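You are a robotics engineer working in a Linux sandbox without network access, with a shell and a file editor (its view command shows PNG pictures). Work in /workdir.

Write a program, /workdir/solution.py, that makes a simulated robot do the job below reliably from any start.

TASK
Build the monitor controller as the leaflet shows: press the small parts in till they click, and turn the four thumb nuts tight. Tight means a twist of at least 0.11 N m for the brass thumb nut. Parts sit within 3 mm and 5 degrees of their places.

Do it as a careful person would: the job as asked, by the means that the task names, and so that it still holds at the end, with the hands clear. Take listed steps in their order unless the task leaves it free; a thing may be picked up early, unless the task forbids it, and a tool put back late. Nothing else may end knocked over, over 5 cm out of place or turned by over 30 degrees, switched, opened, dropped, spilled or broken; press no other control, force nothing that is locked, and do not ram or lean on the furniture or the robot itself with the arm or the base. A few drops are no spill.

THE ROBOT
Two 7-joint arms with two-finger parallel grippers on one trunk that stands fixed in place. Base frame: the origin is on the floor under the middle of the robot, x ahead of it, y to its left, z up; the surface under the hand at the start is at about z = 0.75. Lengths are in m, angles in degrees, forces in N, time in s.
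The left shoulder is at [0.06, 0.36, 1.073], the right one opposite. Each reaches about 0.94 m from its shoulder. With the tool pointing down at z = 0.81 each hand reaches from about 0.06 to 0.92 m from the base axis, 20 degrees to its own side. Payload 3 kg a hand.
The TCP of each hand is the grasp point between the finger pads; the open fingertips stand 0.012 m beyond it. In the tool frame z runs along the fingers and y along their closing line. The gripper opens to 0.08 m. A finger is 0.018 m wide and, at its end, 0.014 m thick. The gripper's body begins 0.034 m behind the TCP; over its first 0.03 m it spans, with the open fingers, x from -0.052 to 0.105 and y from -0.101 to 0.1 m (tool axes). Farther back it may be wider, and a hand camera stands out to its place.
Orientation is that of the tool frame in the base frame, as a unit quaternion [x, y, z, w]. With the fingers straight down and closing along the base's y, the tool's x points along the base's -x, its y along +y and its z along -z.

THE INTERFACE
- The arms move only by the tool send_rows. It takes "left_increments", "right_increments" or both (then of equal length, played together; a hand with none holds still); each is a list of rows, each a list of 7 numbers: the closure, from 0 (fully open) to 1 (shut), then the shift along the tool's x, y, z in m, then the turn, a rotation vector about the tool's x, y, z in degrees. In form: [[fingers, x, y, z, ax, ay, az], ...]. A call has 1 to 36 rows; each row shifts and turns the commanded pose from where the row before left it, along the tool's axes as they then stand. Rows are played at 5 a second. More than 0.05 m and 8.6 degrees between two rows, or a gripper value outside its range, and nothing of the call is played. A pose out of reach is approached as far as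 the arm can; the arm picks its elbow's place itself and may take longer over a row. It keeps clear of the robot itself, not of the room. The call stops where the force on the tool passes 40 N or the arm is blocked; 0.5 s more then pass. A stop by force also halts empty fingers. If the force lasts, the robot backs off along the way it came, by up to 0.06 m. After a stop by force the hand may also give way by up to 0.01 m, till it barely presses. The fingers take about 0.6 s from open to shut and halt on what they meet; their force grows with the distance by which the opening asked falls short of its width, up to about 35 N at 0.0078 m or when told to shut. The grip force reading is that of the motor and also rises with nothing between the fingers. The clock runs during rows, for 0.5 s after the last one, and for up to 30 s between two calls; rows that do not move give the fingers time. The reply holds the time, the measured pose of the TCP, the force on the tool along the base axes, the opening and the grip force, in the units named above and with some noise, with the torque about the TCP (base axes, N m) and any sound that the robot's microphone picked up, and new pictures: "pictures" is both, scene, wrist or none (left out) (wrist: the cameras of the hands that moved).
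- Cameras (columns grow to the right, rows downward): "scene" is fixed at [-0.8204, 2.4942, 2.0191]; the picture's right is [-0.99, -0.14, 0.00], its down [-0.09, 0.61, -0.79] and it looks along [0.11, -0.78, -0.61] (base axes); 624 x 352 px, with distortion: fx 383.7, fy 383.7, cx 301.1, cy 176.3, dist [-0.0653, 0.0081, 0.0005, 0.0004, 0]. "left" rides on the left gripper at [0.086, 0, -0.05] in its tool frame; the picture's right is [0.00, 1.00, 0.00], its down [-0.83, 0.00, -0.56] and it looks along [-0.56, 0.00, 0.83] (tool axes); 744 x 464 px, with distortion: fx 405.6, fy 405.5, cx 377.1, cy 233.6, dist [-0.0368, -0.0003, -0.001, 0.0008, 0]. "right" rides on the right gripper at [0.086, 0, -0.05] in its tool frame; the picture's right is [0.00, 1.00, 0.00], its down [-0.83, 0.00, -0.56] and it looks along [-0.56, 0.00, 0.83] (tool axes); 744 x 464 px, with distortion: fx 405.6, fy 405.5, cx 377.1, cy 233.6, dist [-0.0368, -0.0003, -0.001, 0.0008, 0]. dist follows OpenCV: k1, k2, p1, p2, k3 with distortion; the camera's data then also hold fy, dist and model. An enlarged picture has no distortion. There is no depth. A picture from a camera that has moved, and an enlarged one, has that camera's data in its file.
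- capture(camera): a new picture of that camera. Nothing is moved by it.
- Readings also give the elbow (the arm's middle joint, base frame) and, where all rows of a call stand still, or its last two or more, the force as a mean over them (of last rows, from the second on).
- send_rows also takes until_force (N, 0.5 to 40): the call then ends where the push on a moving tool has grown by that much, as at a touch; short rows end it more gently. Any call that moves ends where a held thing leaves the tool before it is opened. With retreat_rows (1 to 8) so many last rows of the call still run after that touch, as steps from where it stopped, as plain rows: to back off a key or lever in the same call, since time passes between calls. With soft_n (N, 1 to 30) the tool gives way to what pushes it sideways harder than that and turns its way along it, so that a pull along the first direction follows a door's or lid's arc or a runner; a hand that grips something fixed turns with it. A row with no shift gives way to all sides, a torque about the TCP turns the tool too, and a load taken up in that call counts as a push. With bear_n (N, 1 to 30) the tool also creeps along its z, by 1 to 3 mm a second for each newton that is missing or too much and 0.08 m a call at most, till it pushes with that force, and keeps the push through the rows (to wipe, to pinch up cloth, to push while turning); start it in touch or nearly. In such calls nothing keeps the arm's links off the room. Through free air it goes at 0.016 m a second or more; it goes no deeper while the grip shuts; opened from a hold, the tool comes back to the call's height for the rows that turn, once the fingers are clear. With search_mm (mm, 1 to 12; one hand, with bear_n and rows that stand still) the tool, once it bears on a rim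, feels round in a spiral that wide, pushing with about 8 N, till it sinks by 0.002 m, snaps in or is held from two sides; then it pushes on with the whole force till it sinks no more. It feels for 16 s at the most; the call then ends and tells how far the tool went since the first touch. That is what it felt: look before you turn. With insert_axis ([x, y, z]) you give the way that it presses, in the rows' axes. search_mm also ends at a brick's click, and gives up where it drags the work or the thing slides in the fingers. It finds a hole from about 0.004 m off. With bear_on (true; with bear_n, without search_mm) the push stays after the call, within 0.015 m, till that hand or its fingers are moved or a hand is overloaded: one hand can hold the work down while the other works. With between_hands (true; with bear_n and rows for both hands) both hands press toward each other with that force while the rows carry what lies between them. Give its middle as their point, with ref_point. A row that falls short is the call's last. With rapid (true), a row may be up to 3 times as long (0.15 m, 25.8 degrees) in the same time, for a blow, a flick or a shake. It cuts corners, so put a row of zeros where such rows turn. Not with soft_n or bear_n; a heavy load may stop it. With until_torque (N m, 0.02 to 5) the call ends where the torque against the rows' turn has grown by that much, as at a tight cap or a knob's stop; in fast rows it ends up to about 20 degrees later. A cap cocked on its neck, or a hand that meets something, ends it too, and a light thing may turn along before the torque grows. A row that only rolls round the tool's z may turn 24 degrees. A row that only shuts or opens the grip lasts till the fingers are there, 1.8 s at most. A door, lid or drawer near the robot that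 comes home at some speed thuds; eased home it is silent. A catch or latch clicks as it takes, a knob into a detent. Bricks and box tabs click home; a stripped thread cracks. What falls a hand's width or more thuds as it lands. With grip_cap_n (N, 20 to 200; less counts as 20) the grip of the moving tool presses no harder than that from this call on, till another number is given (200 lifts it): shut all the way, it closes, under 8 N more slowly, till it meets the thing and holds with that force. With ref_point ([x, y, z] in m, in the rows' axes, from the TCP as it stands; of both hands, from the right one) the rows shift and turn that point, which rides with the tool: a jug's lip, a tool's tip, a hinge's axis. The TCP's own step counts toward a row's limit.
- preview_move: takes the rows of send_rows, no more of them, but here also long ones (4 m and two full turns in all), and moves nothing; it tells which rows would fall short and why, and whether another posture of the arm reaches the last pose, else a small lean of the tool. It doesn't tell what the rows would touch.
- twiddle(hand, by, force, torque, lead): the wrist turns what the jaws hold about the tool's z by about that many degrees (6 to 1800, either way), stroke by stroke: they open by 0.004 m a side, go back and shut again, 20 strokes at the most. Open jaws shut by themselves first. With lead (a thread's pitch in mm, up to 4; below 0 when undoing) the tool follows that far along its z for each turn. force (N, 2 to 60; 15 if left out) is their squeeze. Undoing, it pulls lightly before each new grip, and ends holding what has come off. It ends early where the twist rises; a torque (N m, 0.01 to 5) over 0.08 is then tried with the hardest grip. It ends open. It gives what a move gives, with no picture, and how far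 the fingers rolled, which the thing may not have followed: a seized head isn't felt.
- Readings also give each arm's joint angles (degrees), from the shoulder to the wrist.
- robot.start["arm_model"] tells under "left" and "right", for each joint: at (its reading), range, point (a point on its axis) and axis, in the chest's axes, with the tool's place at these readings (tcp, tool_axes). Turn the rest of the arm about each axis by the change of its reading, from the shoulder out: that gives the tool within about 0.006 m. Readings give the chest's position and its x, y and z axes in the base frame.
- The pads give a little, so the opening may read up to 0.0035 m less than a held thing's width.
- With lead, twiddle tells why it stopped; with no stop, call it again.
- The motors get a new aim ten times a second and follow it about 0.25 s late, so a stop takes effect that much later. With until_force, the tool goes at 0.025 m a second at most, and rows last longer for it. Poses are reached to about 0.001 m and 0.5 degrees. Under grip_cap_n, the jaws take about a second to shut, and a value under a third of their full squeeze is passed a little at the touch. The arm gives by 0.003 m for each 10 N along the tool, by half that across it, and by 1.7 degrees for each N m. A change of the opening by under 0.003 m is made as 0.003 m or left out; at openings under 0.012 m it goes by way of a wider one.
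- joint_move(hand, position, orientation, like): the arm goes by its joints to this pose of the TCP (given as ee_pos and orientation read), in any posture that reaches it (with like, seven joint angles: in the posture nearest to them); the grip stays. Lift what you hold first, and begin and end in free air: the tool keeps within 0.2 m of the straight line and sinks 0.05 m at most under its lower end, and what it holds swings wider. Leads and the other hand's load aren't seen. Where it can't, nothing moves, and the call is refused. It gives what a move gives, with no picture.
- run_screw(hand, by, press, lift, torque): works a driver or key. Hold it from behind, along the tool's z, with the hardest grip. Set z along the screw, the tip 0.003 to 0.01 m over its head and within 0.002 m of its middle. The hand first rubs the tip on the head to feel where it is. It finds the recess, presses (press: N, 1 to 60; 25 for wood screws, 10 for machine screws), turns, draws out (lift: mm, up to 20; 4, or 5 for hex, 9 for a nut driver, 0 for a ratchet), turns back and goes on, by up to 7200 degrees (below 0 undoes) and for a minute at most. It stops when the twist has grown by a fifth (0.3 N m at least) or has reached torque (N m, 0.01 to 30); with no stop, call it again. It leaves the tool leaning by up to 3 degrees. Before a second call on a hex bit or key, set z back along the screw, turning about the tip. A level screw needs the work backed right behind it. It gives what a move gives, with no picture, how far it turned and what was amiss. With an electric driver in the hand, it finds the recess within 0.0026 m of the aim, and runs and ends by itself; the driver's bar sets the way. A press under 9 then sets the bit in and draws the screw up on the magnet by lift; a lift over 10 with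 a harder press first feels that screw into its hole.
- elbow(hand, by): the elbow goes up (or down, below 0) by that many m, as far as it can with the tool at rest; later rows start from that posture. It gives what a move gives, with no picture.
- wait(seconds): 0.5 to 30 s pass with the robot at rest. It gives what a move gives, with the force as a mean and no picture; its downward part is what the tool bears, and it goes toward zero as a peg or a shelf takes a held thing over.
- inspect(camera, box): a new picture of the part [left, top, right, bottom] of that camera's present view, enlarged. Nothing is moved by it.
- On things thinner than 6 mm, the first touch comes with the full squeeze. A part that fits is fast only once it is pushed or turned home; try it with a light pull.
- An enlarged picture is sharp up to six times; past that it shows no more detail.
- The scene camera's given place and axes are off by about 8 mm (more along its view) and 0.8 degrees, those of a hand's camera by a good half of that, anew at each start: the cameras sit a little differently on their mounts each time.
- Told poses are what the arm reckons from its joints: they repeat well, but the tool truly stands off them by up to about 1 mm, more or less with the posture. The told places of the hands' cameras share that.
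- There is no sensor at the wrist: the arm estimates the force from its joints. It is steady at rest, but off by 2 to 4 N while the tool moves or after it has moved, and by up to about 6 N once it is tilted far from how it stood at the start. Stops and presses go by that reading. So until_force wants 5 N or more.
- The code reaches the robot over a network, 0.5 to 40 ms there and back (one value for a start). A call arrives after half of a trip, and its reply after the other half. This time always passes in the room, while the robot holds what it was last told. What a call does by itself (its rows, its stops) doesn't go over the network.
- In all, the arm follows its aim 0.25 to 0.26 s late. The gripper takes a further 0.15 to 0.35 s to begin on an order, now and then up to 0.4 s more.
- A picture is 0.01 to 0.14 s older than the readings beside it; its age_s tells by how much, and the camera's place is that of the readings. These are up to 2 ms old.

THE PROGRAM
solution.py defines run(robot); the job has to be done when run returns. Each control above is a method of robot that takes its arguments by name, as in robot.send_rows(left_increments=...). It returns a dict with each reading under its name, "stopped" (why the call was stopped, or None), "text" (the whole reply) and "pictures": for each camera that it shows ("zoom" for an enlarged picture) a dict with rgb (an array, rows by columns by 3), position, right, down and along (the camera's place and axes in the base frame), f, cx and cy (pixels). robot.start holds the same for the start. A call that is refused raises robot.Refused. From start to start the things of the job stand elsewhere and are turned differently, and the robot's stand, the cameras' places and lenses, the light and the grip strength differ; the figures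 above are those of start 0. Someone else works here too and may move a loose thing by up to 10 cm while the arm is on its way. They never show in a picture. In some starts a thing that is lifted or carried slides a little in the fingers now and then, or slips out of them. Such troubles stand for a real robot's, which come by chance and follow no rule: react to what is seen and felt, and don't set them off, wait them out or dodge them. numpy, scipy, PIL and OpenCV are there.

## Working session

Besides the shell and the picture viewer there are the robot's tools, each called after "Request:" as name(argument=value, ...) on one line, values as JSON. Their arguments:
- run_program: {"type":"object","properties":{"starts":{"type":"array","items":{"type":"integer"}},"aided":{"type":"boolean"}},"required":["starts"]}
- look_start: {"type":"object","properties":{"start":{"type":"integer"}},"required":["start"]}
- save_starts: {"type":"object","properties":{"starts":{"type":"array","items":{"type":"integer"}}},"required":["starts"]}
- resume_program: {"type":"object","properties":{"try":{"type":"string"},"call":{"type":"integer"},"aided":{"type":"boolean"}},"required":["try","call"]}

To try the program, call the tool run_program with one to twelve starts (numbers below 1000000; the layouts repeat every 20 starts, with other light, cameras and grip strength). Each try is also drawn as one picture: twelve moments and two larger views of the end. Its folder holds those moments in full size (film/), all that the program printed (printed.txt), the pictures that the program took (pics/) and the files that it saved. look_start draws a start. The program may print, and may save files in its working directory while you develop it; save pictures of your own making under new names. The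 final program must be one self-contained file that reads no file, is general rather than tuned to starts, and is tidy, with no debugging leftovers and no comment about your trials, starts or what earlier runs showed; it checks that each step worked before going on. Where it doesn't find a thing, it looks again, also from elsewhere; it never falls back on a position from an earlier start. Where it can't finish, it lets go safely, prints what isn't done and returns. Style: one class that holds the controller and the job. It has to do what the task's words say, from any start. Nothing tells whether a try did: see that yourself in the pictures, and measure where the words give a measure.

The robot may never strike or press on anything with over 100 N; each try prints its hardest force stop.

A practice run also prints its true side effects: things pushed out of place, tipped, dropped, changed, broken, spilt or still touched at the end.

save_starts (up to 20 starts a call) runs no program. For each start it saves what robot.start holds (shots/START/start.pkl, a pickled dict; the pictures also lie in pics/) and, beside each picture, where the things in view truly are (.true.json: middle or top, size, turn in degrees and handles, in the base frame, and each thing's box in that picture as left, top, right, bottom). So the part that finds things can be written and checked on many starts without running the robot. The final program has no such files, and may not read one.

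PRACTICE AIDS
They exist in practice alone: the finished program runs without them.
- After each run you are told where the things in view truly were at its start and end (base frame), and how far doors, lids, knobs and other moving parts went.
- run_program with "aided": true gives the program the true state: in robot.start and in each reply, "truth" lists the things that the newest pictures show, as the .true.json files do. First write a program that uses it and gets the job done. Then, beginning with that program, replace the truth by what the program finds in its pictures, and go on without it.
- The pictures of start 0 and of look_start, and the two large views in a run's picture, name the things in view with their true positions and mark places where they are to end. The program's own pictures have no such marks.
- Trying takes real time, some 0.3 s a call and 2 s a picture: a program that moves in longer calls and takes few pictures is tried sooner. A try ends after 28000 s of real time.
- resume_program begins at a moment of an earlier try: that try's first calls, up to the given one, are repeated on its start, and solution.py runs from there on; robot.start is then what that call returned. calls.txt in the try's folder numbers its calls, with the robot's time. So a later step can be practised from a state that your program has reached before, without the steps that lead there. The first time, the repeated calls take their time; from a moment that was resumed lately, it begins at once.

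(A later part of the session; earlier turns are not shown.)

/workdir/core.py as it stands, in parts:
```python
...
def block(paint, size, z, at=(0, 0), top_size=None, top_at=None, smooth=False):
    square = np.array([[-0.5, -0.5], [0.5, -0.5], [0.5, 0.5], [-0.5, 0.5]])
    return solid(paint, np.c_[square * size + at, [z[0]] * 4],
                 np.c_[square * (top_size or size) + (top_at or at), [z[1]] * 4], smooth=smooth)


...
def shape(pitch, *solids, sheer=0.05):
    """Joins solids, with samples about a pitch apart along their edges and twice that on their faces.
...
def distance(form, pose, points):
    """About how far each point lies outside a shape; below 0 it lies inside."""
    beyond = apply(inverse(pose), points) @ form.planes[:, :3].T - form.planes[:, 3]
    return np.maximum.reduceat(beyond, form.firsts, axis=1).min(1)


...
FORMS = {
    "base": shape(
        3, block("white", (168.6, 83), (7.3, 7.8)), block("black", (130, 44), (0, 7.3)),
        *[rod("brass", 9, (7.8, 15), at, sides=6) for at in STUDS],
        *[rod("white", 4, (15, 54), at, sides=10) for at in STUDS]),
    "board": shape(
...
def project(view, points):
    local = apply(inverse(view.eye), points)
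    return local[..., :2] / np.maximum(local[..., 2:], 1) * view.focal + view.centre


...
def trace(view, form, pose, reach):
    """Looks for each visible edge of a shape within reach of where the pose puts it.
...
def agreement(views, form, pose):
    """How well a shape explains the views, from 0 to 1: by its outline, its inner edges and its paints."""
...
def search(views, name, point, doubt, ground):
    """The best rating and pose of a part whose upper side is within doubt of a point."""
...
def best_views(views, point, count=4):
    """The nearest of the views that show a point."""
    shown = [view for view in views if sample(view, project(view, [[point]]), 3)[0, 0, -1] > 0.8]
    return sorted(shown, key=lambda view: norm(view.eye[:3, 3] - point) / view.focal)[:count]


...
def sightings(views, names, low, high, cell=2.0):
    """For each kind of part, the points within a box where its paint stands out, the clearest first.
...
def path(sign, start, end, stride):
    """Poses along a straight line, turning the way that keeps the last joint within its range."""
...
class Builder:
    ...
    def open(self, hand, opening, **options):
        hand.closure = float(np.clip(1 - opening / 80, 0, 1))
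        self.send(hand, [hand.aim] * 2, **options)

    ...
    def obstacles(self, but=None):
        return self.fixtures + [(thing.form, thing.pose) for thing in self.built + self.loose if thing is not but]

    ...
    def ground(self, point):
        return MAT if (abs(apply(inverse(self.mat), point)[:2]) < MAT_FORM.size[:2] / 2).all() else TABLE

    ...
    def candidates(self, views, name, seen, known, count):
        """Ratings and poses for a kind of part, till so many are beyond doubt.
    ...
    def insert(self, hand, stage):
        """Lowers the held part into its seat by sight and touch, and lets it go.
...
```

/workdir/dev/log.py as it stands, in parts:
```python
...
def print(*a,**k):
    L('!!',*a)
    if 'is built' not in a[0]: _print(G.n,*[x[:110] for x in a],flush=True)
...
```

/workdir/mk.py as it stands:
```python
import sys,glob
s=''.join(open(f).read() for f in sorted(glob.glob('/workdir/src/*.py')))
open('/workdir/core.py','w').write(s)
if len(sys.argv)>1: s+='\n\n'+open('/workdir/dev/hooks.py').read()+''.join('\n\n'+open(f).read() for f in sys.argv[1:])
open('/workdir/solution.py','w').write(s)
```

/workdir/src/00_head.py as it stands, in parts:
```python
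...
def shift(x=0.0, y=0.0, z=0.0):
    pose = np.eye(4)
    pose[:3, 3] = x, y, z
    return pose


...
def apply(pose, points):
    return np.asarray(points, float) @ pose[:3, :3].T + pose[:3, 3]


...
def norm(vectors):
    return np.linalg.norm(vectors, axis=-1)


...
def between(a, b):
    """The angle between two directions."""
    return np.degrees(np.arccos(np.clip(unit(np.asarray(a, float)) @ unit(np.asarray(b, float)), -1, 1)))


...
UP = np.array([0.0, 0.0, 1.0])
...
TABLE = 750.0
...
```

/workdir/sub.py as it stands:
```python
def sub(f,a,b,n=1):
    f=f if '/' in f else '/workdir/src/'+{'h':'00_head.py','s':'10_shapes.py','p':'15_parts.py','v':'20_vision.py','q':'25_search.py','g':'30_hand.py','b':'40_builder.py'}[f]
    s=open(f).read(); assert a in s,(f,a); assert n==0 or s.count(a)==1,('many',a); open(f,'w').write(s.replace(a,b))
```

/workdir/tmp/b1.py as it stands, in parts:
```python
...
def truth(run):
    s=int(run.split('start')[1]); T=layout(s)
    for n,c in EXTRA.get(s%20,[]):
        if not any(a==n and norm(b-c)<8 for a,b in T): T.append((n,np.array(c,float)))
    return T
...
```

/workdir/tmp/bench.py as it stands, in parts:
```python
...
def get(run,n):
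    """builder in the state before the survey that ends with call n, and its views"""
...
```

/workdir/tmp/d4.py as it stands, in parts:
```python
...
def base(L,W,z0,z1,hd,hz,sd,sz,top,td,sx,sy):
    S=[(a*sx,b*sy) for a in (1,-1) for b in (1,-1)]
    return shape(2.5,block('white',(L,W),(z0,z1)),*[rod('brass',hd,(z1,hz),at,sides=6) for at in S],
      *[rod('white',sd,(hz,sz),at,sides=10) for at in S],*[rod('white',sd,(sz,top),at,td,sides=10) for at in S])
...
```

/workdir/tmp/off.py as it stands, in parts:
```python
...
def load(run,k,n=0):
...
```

```bash
tail -n 4 /tmp/bash_jobs.1000/9b12ab3df417/stdout; cd /workdir/tmp; cat > b4.py <<'EOF'
from b1 import *
def overlay(v,items):
    im=np.clip(v.rgb[...,::-1]*1.2,0,255).astype(np.uint8).copy()
    return im
def crop(views,name,pose,r=40):
    F=FORMS[name]; m=apply(pose,F.middle); out=[]
    for v in best_views(views,m)[:3]:
        c=project(v,m); s=3
        M=np.float32([[s,0,r*s-c[0]*s],[0,s,r*s-c[1]*s]])
        im=cv2.warpAffine(np.clip(v.rgb[...,::-1]*1.2,0,255).astype(np.uint8),M,(2*r*s,2*r*s),flags=cv2.INTER_CUBIC)
        f=trace(v,F,pose,1.5)
        for p in (project(v,f[:,:3])-c+r)*s: cv2.circle(im,tuple(p.round().astype(int)),1,(0,0,255),-1)
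        out.append(cv2.rotate(im,cv2.ROTATE_180))
    while len(out)<3: out.append(out[0]*0)
    return np.vstack(out[:2])
if __name__=='__main__':
    run,n,name=sys.argv[1],int(sys.argv[2]),sys.argv[3]
    b,views=get(run,n); b0=load(run,1); b.base.pose=b0.base.pose; b.loose=[]
    seen=sightings(views,{name},b.mat[:3,3]+[-195,-420,-1],b.mat[:3,3]+[186,450,37])
    found=sorted(b.candidates(views,name,seen,[],9),key=lambda o:-o[0])
    ims=[]; got=[]
    for s,_,p in found:
        m=apply(p,FORMS[name].middle)
        if any(norm(m-o)<15 for o in got) or len(got)>6: continue
        got.append(m); print(round(s,2),m.round(),(m-b.mat[:3,3]).round(),'tilt',round(between(p[:3,2],UP)),agreement(best_views(views,m),FORMS[name],p).round(2)); ims.append(crop(views,name,p))
    cv2.imwrite(f'c_{name[:4]}.jpg',np.hstack(ims))
    print([c.round().tolist() for nm,c in truth(run) if nm==name])
EOF
python3 b4.py 045_start1 33 "heat sink" & python3 b4.py 045_start1 33 spacer > sp.txt; wait; cat sp.txt
```

```text
start8 34 112s: cover0.44 ?nut[446, -279, 762]0.78 ?red module[453, -241, 760]0.68 ?spacer[432, 24, 771]0.65 ?nut[413, 64, 761]0.63 ?blue module[387, -310, 758]0.61 ?heat sink[349, 36, 765]0.50 spacer0.49 ?fuse[375, -149, 760]0.46 | false spacer0.48 spacer0.47 nut0.43
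start8 94 86s: ?board[566, -61, 779]0.55 cover0.45 ?nut[446, -279, 762]0.81 ?spacer[432, 24, 770]0.80 ?red module[453, -242, 760]0.72 ?nut[412, 64, 762]0.68 ?blue module[386, -309, 760]0.67 ?heat sink[349, 36, 764]0.59 ?fuse[375, -150, 758]0.50 | false spacer0.49 spacer0.45 fuse0.43
start8 140 108s: ?board[566, -61, 780]0.64 cover0.44 ?nut[446, -279, 762]0.84 ?spacer[432, 24, 770]0.74 ?nut[412, 64, 762]0.73 ?red module[453, -241, 760]0.73 ?blue module[387, -309, 760]0.68 ?heat sink[349, 36, 765]0.55 ?fuse[375, -149, 757]0.51 ?spacer[535, 16, 763]0.50 | false heat sink0.54 spacer0.5 spacer0.44
start9 33 76s: cover0.43 ?spacer[683, 103, 763]0.51 | false spacer0.51 spacer0.48 spacer0.46
0.32 [480. 203. 755.] [-169.  159.   -2.] tilt 82 [0.35 0.37 0.24]
0.27 [477.  17. 758.] [-173.  -26.    1.] tilt 0 [0.12 0.11 0.51]
0.25 [601. 195. 765.] [-48. 151.   8.] tilt 0 [0.13 0.08 0.42]
0.24 [504. 185. 765.] [-146.  141.    8.] tilt 0 [0.13 0.07 0.37]
0.21 [642. 121. 765.] [-7. 78.  8.] tilt 0 [0.07 0.08 0.37]
0.2 [ 777. -127.  765.] [ 127. -171.    8.] tilt 0 [0.11 0.03 0.28]
[[492.0, 49.0, 766.0]]
0.51 [810. 375. 764.] [161. 331.   7.] tilt 0 [0.16 0.55 0.97]
0.51 [767. 442. 764.] [117. 398.   7.] tilt 0 [0.17 0.58 0.98]
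0.48 [771. 116. 771.] [121.  73.  14.] tilt 0 [0.31 0.38 0.69]
0.47 [595.  12. 763.] [-54. -32.   6.] tilt 90 [0.27 0.33 0.9 ]
0.46 [738.  55. 763.] [89. 12.  6.] tilt 90 [0.3  0.14 0.93]
0.43 [ 817. -148.  756.] [ 167. -191.   -1.] tilt 90 [0.17 0.18 0.92]
0.42 [828. 375. 743.] [179. 331. -14.] tilt 7 [0.15 0.36 0.97]
[[810.0, 375.0, 764.0], [767.0, 442.0, 764.0], [769.0, 117.0, 771.0], [638.0, 117.0, 771.0]]
```

```bash
cd /workdir/tmp; python3 -c "
import cv2,numpy as np
a=cv2.imread('c_heat.jpg');b=cv2.imread('c_spac.jpg')
cv2.imwrite('c.jpg',np.vstack([np.pad(a,((0,0),(0,b.shape[1]-a.shape[1]),(0,0))),b]))"
```

```text
(no output)
```

View /workdir/tmp/c.jpg

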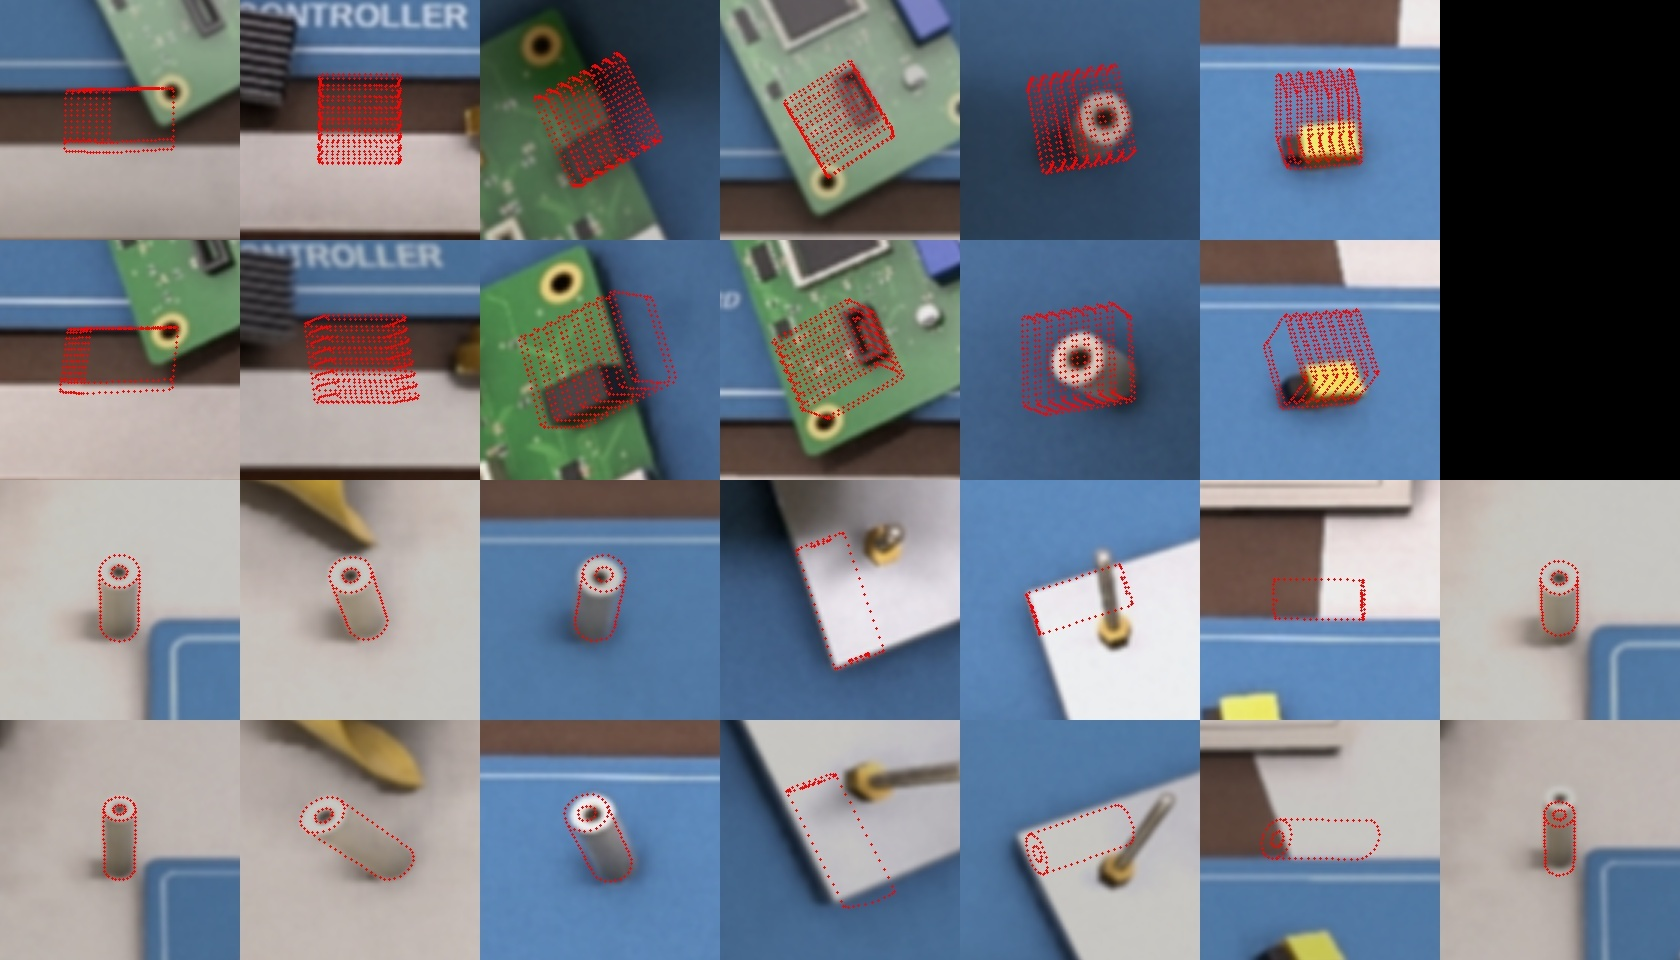

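```bash
cd /workdir/tmp; cat > b5.py <<'EOF'
from b4 import *
b,views=get('045_start1',33); b0=load('045_start1',1); b.base.pose=b0.base.pose; b.loose=[]
print(pz(b.mat),pz(b.base.pose)); ims=[]
for name,c in (('heat sink',(492,49)),('spacer',(638,117))):
    seen=sightings(views,{name},b.mat[:3,3]+[-195,-420,-1],b.mat[:3,3]+[186,450,37])[name]
    for k in np.flatnonzero(norm(seen[:,:2]-c)<25)[:2]:
        p=seen[k,:3]; near=best_views(views,p); s,Q=search(near,name,p,4,b.ground(p))
        pts=apply(Q,FORMS[name].skin.point)
        print(name,k,seen[k].round(2),b.ground(p),round(s,2),apply(Q,FORMS[name].middle).round(),pz(Q),[round((distance(*o,pts)<-1).mean(),2) for o in b.obstacles()]); ims.append(crop(views,name,Q))
cv2.imwrite('c.jpg',np.hstack(ims))
EOF
python3 b5.py
```

```text
(649.4,43.7,757.0 y-0.1 t0.0) (673.9,4.0,756.9 y19.6 t0.1)
heat sink 0 [488.36  47.73 756.     0.46] 750.0 0.51 [494.  48. 758.] (493.6,47.6,750.0 y-9.9 t0.1) [np.float64(0.17), np.float64(0.0), np.float64(0.0), np.float64(0.0), np.float64(0.0), np.float64(0.0), np.float64(0.0)]
spacer 7 [640.36 115.73 777.     0.43] 757.0 0.56 [640. 117. 767.] (639.8,116.6,753.4 y-1.2 t0.1) [np.float64(0.11), np.float64(0.0), np.float64(0.0), np.float64(0.0), np.float64(0.0), np.float64(0.0), np.float64(0.0)]
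```

View /workdir/tmp/c.jpg

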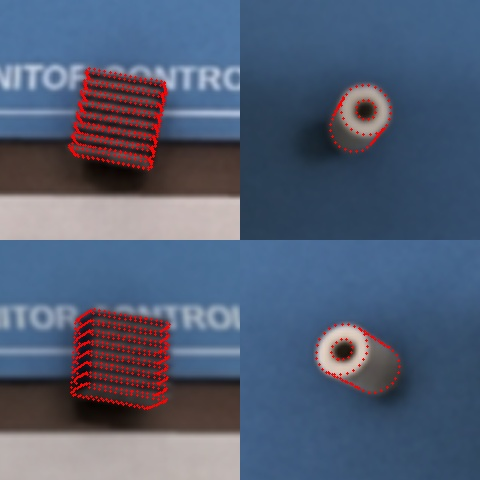

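```bash
cd /workdir && cat > tmp/p4.py <<'EOF'
import sys; sys.path.insert(0,'/workdir')
from sub import sub
sub('b','''        inside = np.any([distance(*other, points) < -1 for other in self.obstacles()], axis=0)
        return inside.mean() < 0.1 and not any(
            norm(apply(thing.pose, thing.form.middle) - points.mean(0)) < 8 for thing in self.loose)
''','''        others = [(BASE_FOOT, self.base.pose), (MAT_FORM, shift(z=-9) @ self.mat), *self.obstacles()[1:]]
        inside = np.any([distance(*other, points) < -1 for other in others], axis=0) | (points[:, 2] < TABLE - 7)
        return inside.mean() < 0.1 and not any(
            norm(apply(thing.pose, thing.form.middle) - points.mean(0)) < 8 for thing in self.loose)
''')
sub('b','''        others = [(BASE_FOOT, self.base.pose), (MAT_FORM, shift(z=-9) @ self.mat), *self.obstacles()[1:]]
        inside = np.any([distance(*other, points) < -1 for other in others], axis=0) | (points[:, 2] < TABLE - 7)
''','''        others = [(BASE_FOOT, self.base.pose), *[other for other in self.obstacles() if other[0] is not MAT_FORM]]
        inside = np.any([distance(*other, points) < -1 for other in others], axis=0)
        inside |= points[:, 2] < self.ground(points.mean(0)) - 8
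''')
sub('p','''MAT_FORM = shape(10,''','''BASE_FOOT = shape(10, block("white", (168.6, 83), (-7, 7.8)))
MAT_FORM = shape(10,''')
EOF
python3 tmp/p4.py && python3 mk.py && cd tmp && (python3 b4.py 045_start4 32 spacer > sp.txt; cp c_spac.jpg c1.jpg; python3 b4.py 045_start9 33 spacer >> sp.txt; cp c_spac.jpg c2.jpg) & (cd /workdir/tmp; sleep 3; python3 b4.py 045_start1 33 jumper > sp2.txt;  python3 b4.py 045_start2 33 fuse >> sp2.txt); wait; cd /workdir/tmp; cat sp.txt sp2.txt; python3 -c "
import cv2,numpy as np
L=[cv2.imread(f)[:240] for f in ('c1.jpg','c2.jpg','c_jump.jpg','c_fuse.jpg')]
cv2.imwrite('c.jpg',np.vstack([np.pad(a,((0,0),(0,1680-a.shape[1]),(0,0))) for a in L]))"
```

```text
0.71 [781. -93. 771.] [ 83. -38.  14.] tilt 0 [0.6  0.65 0.77]
0.61 [872. 113. 764.] [173. 168.   7.] tilt 0 [0.44 0.68 0.68]
0.54 [717. 336. 764.] [ 18. 391.   7.] tilt 0 [0.2  0.69 0.95]
0.54 [785. 310. 764.] [ 86. 365.   7.] tilt 0 [0.18 0.69 0.97]
0.47 [504.  77. 764.] [-195.  132.    7.] tilt 0 [0.3  0.01 0.97]
0.45 [ 859. -274.  765.] [ 161. -219.    8.] tilt 94 [0.3  0.3  0.88]
0.43 [608. 195. 760.] [-91. 250.   3.] tilt 87 [0.24 0.28 0.6 ]
[[784.0, 312.0, 764.0], [717.0, 338.0, 764.0], [871.0, 115.0, 764.0], [781.0, -92.0, 771.0]]
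0.7 [847. 208. 771.] [148. 213.  14.] tilt 0 [0.51 0.64 0.92]
0.65 [789. -25. 771.] [ 90. -21.  14.] tilt 0 [0.52 0.64 0.71]
0.52 [672. 374. 764.] [-27. 378.   7.] tilt 0 [0.17 0.65 0.96]
0.51 [693. 416. 764.] [ -5. 421.   7.] tilt 0 [0.15 0.66 0.96]
0.46 [ 863. -211.  763.] [ 164. -206.    6.] tilt 90 [0.26 0.11 0.94]
0.44 [887.  54. 772.] [188.  58.  15.] tilt 40 [0.31 0.1  0.98]
0.41 [560.  19. 763.] [-139.   23.    6.] tilt 90 [0.25 0.4  0.51]
[[671.0, 375.0, 764.0], [692.0, 417.0, 764.0], [845.0, 208.0, 771.0], [787.0, -25.0, 771.0]]
0.39 [ 770. -128.  761.] [ 120. -172.    4.] tilt 90 [0.31 0.42 0.31]
0.37 [803. 455. 761.] [154. 411.   4.] tilt 0 [0.23 0.09 0.78]
0.35 [ 660. -246.  766.] [  10. -290.    9.] tilt 48 [0.25 0.21 0.69]
0.32 [ 511. -183.  768.] [-138. -227.   11.] tilt 0 [0.2  0.1  0.65]
0.31 [479. -20. 755.] [-170.  -64.   -2.] tilt 90 [0.25 0.25 0.36]
0.29 [ 576. -150.  763.] [ -73. -193.    6.] tilt 90 [0.16 0.27 0.49]
0.27 [ 507. -174.  787.] [-142. -218.   30.] tilt 44 [0.22 0.12 0.49]
[[769.0, -125.0, 761.0]]
0.5 [ 509. -161.  760.] [-140. -155.    3.] tilt 90 [0.47 0.22 0.57]
[]
```

View /workdir/tmp/c.jpg

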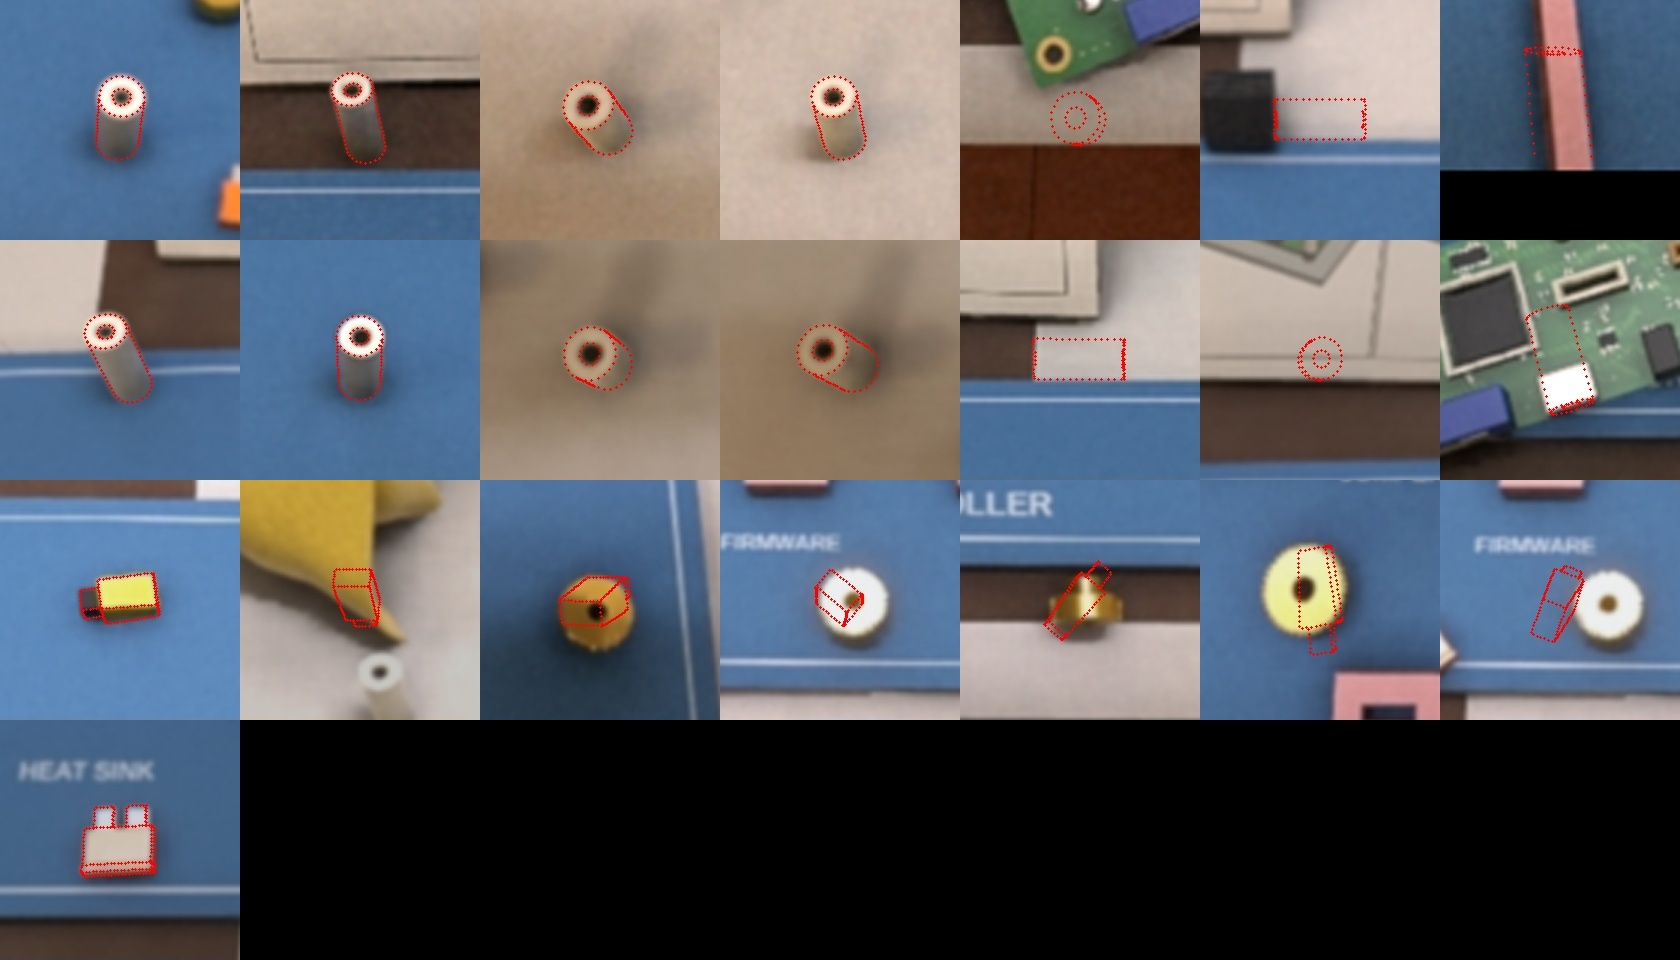

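```bash
cd /workdir && cat > tmp/stats.py <<'EOF'
import re,sys,glob,collections
D=collections.defaultdict(list)
for pat in sys.argv[1:]:
  for f in glob.glob(f'/workdir/runs/{pat}/log.txt'):
    for l in open(f):
        m=re.match(r'\s*\d+ (study|take|sight_load|sight_work|confirm|hand_over) ([a-z ]+) (0\.\d+) \(',l)
        if m: D[m[1],m[2]].append(float(m[3]))
for k in sorted(D):
    v=sorted(D[k]); print(*k,len(v),'low',v[:6],'med',v[len(v)//2])
EOF
python3 tmp/stats.py '045_*' | grep -v "^confirm"
```

```text
hand_over blue module 6 low [0.57, 0.57, 0.59, 0.59, 0.6, 0.63] med 0.59
hand_over fuse 5 low [0.57, 0.6, 0.61, 0.64, 0.64] med 0.61
hand_over heat sink 1 low [0.6] med 0.6
hand_over jumper 5 low [0.57, 0.57, 0.6, 0.61, 0.65] med 0.6
hand_over red module 6 low [0.57, 0.58, 0.58, 0.58, 0.63, 0.63] med 0.58
sight_load blue module 29 low [0.45, 0.46, 0.46, 0.46, 0.47, 0.48] med 0.52
sight_load board 22 low [0.61, 0.62, 0.63, 0.64, 0.64, 0.64] med 0.66
sight_load cover 12 low [0.39, 0.39, 0.4, 0.41, 0.42, 0.45] med 0.46
sight_load fuse 28 low [0.32, 0.32, 0.32, 0.33, 0.39, 0.4] med 0.49
sight_load heat sink 21 low [0.37, 0.4, 0.42, 0.42, 0.46, 0.48] med 0.54
sight_load jumper 23 low [0.34, 0.35, 0.37, 0.39, 0.46, 0.46] med 0.57
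sight_load nut 37 low [0.54, 0.58, 0.58, 0.6, 0.62, 0.62] med 0.67
sight_load red module 34 low [0.41, 0.41, 0.41, 0.42, 0.48, 0.48] med 0.56
sight_load spacer 64 low [0.33, 0.34, 0.34, 0.34, 0.37, 0.38] med 0.55
sight_work base 166 low [0.25, 0.27, 0.3, 0.31, 0.32, 0.32] med 0.62
sight_work board 56 low [0.51, 0.52, 0.52, 0.53, 0.53, 0.53] med 0.59
study blue module 7 low [0.59, 0.61, 0.61, 0.63, 0.64, 0.66] med 0.63
study board 22 low [0.59, 0.6, 0.62, 0.62, 0.63, 0.63] med 0.66
study cover 19 low [0.16, 0.22, 0.26, 0.27, 0.27, 0.27] med 0.34
study fuse 13 low [0.1, 0.11, 0.12, 0.64, 0.65, 0.67] med 0.67
study heat sink 8 low [0.43, 0.51, 0.55, 0.58, 0.58, 0.63] med 0.58
study jumper 6 low [0.66, 0.69, 0.72, 0.72, 0.73, 0.76] med 0.72
study nut 15 low [0.56, 0.57, 0.71, 0.72, 0.72, 0.73] med 0.75
study red module 12 low [0.63, 0.65, 0.68, 0.68, 0.68, 0.69] med 0.69
study spacer 21 low [0.43, 0.47, 0.47, 0.48, 0.5, 0.57] med 0.68
take base 2 low [0.27, 0.32] med 0.32
take blue module 7 low [0.6, 0.62, 0.63, 0.64, 0.65, 0.67] med 0.64
take board 9 low [0.62, 0.68, 0.69, 0.69, 0.71, 0.72] med 0.71
take cover 4 low [0.39, 0.4, 0.42, 0.45] med 0.42
take fuse 9 low [0.56, 0.64, 0.65, 0.65, 0.69, 0.7] med 0.69
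take heat sink 7 low [0.39, 0.47, 0.54, 0.56, 0.59, 0.63] med 0.56
take jumper 6 low [0.64, 0.69, 0.7, 0.72, 0.73, 0.75] med 0.72
take nut 15 low [0.04, 0.6, 0.62, 0.65, 0.7, 0.7] med 0.71
take red module 12 low [0.04, 0.04, 0.73, 0.74, 0.74, 0.75] med 0.76
take spacer 21 low [0.34, 0.38, 0.41, 0.43, 0.46, 0.49] med 0.59
```

```bash
cd /workdir && grep -hE "(study|take) (cover|base)" runs/045_*/log.txt | cut -c1-140 | sort -k4 | awk 'NR%2==1' | head -14; grep -E "(study|take) spacer 0\.[34]" runs/045_*/log.txt | cut -c1-110; grep -E "sight_work base 0\.[23]" runs/045_*/log.txt | cut -c1-170
```

```text
 804 study cover 0.16 (792.2,609.7,774.4 y-4.0 t5.9) moved [-0.0, -0.0, 0.0] [0.0, -0.0, 0.0] truth[-126.1, -349.6, -8.9] y-90.0 t0
 906 study cover 0.26 (581.8,598.7,758.1 y21.4 t0.1) moved [-0.0, -0.1, 0.0] [0.0, -0.0, -0.0] truth[84.2, -338.7, 7.4] y-90.0 t0
 782 study cover 0.27 (418.7,-313.1,758.1 y90.5 t1.0) moved [0.0, -0.0, 0.0] [-0.0, -0.0, 0.0] truth[99.3, 338.1, -0.6] y-84.0 t0
 150 take base 0.27 (700.0,-190.0,762.7 y89.8 t14.2) moved [0.3, -0.0, -0.0] [-0.0, -0.1, -0.0] truth[-128.4, 128.8, -2.9] y92.0 t1
 862 study cover 0.31 (372.8,-289.9,757.3 y0.2 t4.7) moved [0.0, -0.0, -0.1] [0.0, 0.1, -0.0] truth[145.1, 314.9, 0.3] y-84.0 t0
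 977 study cover 0.33 (809.3,-36.4,776.0 y88.7 t23.1) moved [-0.1, 0.0, -0.0] [0.1, 0.0, -0.0] truth[-143.9, 296.3, -10.4] y-90.0 t0
 906 study cover 0.34 (826.3,581.1,758.4 y0.2 t0.0) moved [0.0, 0.0, 0.0] [0.0, 0.0, 0.0] truth[-308.3, -556.1, -0.9] y-84.0 t0
 564 study cover 0.38 (616.7,260.6,764.2 y90.3 t0.6) moved [0.0, -0.0, -0.1] [-0.0, 0.0, -0.0] truth[-0.7, -0.6, 1.3] y-90.0 t0
 531 take cover 0.4 (616.2,309.3,765.5 y90.0 t0.8) moved [-0.3, -0.6, -0.1] [0.1, -0.0, -0.2] truth[-0.2, 0.7, -0.0] y-90.0 t0
 525 study cover 0.43 (616.5,309.9,765.6 y90.2 t0.7) moved [-0.0, -0.0, 0.0] [0.0, 0.0, 0.0] truth[-0.5, 0.1, -0.1] y-90.0 t0
 600 take cover 0.45 (665.8,209.6,764.6 y90.2 t0.8) moved [-0.6, -0.2, -0.0] [-0.1, -0.0, -0.1] truth[0.2, 0.4, 0.9] y-90.0 t0
 871 study cover 0.46 (823.1,-32.8,762.8 y91.2 t17.3) moved [0.1, 0.0, -0.2] [0.0, -0.0, 0.0] truth[-157.5, 292.8, 2.8] y-90.0 t0
 939 study cover 0.54 (824.7,-48.5,761.7 y87.6 t18.6) moved [-0.0, 0.0, 0.0] [-0.0, 0.0, -0.0] truth[-159.2, 308.5, 3.9] y-90.0 t0
 525 take cover left (617,310,777 y-90 lean1) cost 2.1 touch 36 room 8
runs/045_start1/log.txt: 587 take spacer 0.49 (638.4,118.7,756.7 y-88.9 t0.2) moved [-0.1, 0.2, -0.1] [-0.1, 0
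runs/045_start1/log.txt: 665 take spacer 0.38 (809.9,376.4,749.7 y-109.8 t0.4) moved [-0.3, 0.3, -0.1] [-0.0, 
runs/045_start1/log.txt: 697 study spacer 0.48 (766.0,444.1,750.1 y6.0 t0.3) moved [-0.1, 0.0, 0.3] [0.2, -0.2
runs/045_start1/log.txt: 701 take spacer 0.46 (766.1,443.6,749.7 y-46.8 t0.2) moved [0.1, -0.5, -0.0] [-0.1, 0
runs/045_start5/log.txt: 525 study spacer 0.43 (660.9,406.5,749.5 y7.8 t0.5) moved [0.1, -0.1, -0.1] [-0.0, -0
runs/045_start5/log.txt: 530 take spacer 0.34 (660.2,406.6,749.7 y-92.4 t0.5) moved [-0.7, 0.1, -0.1] [-0.0, -
runs/045_start9/log.txt: 495 study spacer 0.47 (671.7,375.1,750.0 y-6.3 t0.4) moved [-0.0, 0.0, 0.1] [-0.1, -0
runs/045_start9/log.txt: 500 take spacer 0.43 (671.7,375.2,749.7 y-89.1 t0.4) moved [-0.0, 0.1, -0.0] [-0.0, -
runs/045_start9/log.txt: 532 study spacer 0.47 (692.6,417.7,750.0 y3.9 t0.1) moved [-0.1, 0.0, 0.2] [-0.0, -0.
runs/045_start9/log.txt: 538 take spacer 0.41 (692.5,417.4,749.7 y-164.1 t0.1) moved [-0.1, -0.3, 0.0] [-0.0, 
runs/045_start2/log.txt: 610 sight_work base 0.34 (660.8,6.7,755.7 y37.0 t0.8) moved [0.1, -0.3, 0.0] [-0.0, 0.0, -0.0] truth[0.6, 0.1, 1.3] y-143.0 t0
runs/045_start2/log.txt: 610 sight_work base 0.31 (661.8,7.6,755.7 y36.9 t0.8) moved [1.2, 0.6, 0.0] [-0.0, 0.0, -0.1] truth[-0.5, -0.7, 1.3] y-143.0 t0
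runs/045_start2/log.txt: 614 sight_work base 0.25 (661.5,7.5,755.7 y37.2 t0.8) moved [-0.4, -0.1, 0.0] [-0.0, -0.0, 0.3] truth[-0.1, -0.6, 1.3] y-143.0 t0
runs/045_start2/log.txt: 614 sight_work base 0.27 (660.8,7.0,755.7 y37.2 t0.8) moved [-1.0, -0.6, 0.0] [0.0, 0.0, 0.4] truth[0.5, -0.1, 1.3] y-143.0 t0
runs/045_start5/log.txt: 588 sight_work base 0.35 (568.7,55.5,756.9 y-133.2 t0.1) moved [-0.3, 0.2, -0.0] [-0.0, 0.0, -0.1] truth[0.3, -0.5, 0.1] y47.0 t0
runs/045_start5/log.txt: 588 sight_work base 0.35 (568.7,55.5,756.9 y-133.2 t0.1) moved [-0.3, 0.2, -0.0] [-0.0, 0.0, -0.1] truth[0.4, -0.5, 0.1] y47.0 t0
runs/045_start6/log.txt: 545 sight_work base 0.34 (577.2,131.0,757.0 y-46.8 t0.1) moved [-0.1, -0.0, -0.0] [0.0, 0.0, 0.0] truth[-0.1, 1.0, 0.0] y-47.0 t0
runs/045_start6/log.txt: 545 sight_work base 0.34 (577.1,131.0,757.0 y-46.8 t0.1) moved [-0.2, -0.0, -0.0] [0.0, 0.0, 0.0] truth[-0.1, 1.0, 0.0] y-47.0 t0
runs/045_start8/log.txt: 146 sight_work base 0.36 (699.6,-191.3,762.7 y89.8 t14.1) moved [1.6, 0.1, -0.0] [0.0, -0.0, 0.3] truth[-128.1, 130.1, -2.9] y92.0 t1
runs/045_start8/log.txt: 146 sight_work base 0.36 (699.7,-190.0,762.7 y89.8 t14.1) moved [1.6, 1.5, -0.0] [0.0, -0.0, 0.3] truth[-128.1, 128.8, -2.9] y92.0 t1
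runs/045_start8/log.txt: 193 sight_work base 0.32 (700.1,-159.3,750.0 y90.0 t0.0) moved [0.3, -0.1, -0.0] [-0.0, -0.0, 0.3] truth[-135.1, 98.3, 9.0] y92.0 t1
runs/045_start8/log.txt: 193 sight_work base 0.32 (700.1,-157.0,750.0 y90.0 t0.0) moved [0.3, 2.3, -0.0] [-0.0, -0.0, 0.3] truth[-135.1, 96.0, 9.0] y92.0 t1
runs/045_start9/log.txt: 587 sight_work base 0.37 (699.8,24.4,756.9 y-95.8 t0.0) moved [-0.0, 1.4, -0.0] [-0.0, 0.0, -0.3] truth[-0.8, -1.4, 0.1] y-96.0 t0
runs/045_start9/log.txt: 591 sight_work base 0.3 (699.9,24.4,756.9 y-95.7 t0.0) moved [0.0, 0.0, 0.0] [-0.0, 0.0, 0.1] truth[-0.9, -1.4, 0.1] y-96.0 t0
runs/045_start9/log.txt: 591 sight_work base 0.33 (699.7,22.9,756.9 y-95.6 t0.0) moved [-0.1, -1.5, -0.0] [-0.0, 0.0, 0.1] truth[-0.7, 0.1, 0.1] y-96.0 t0
```

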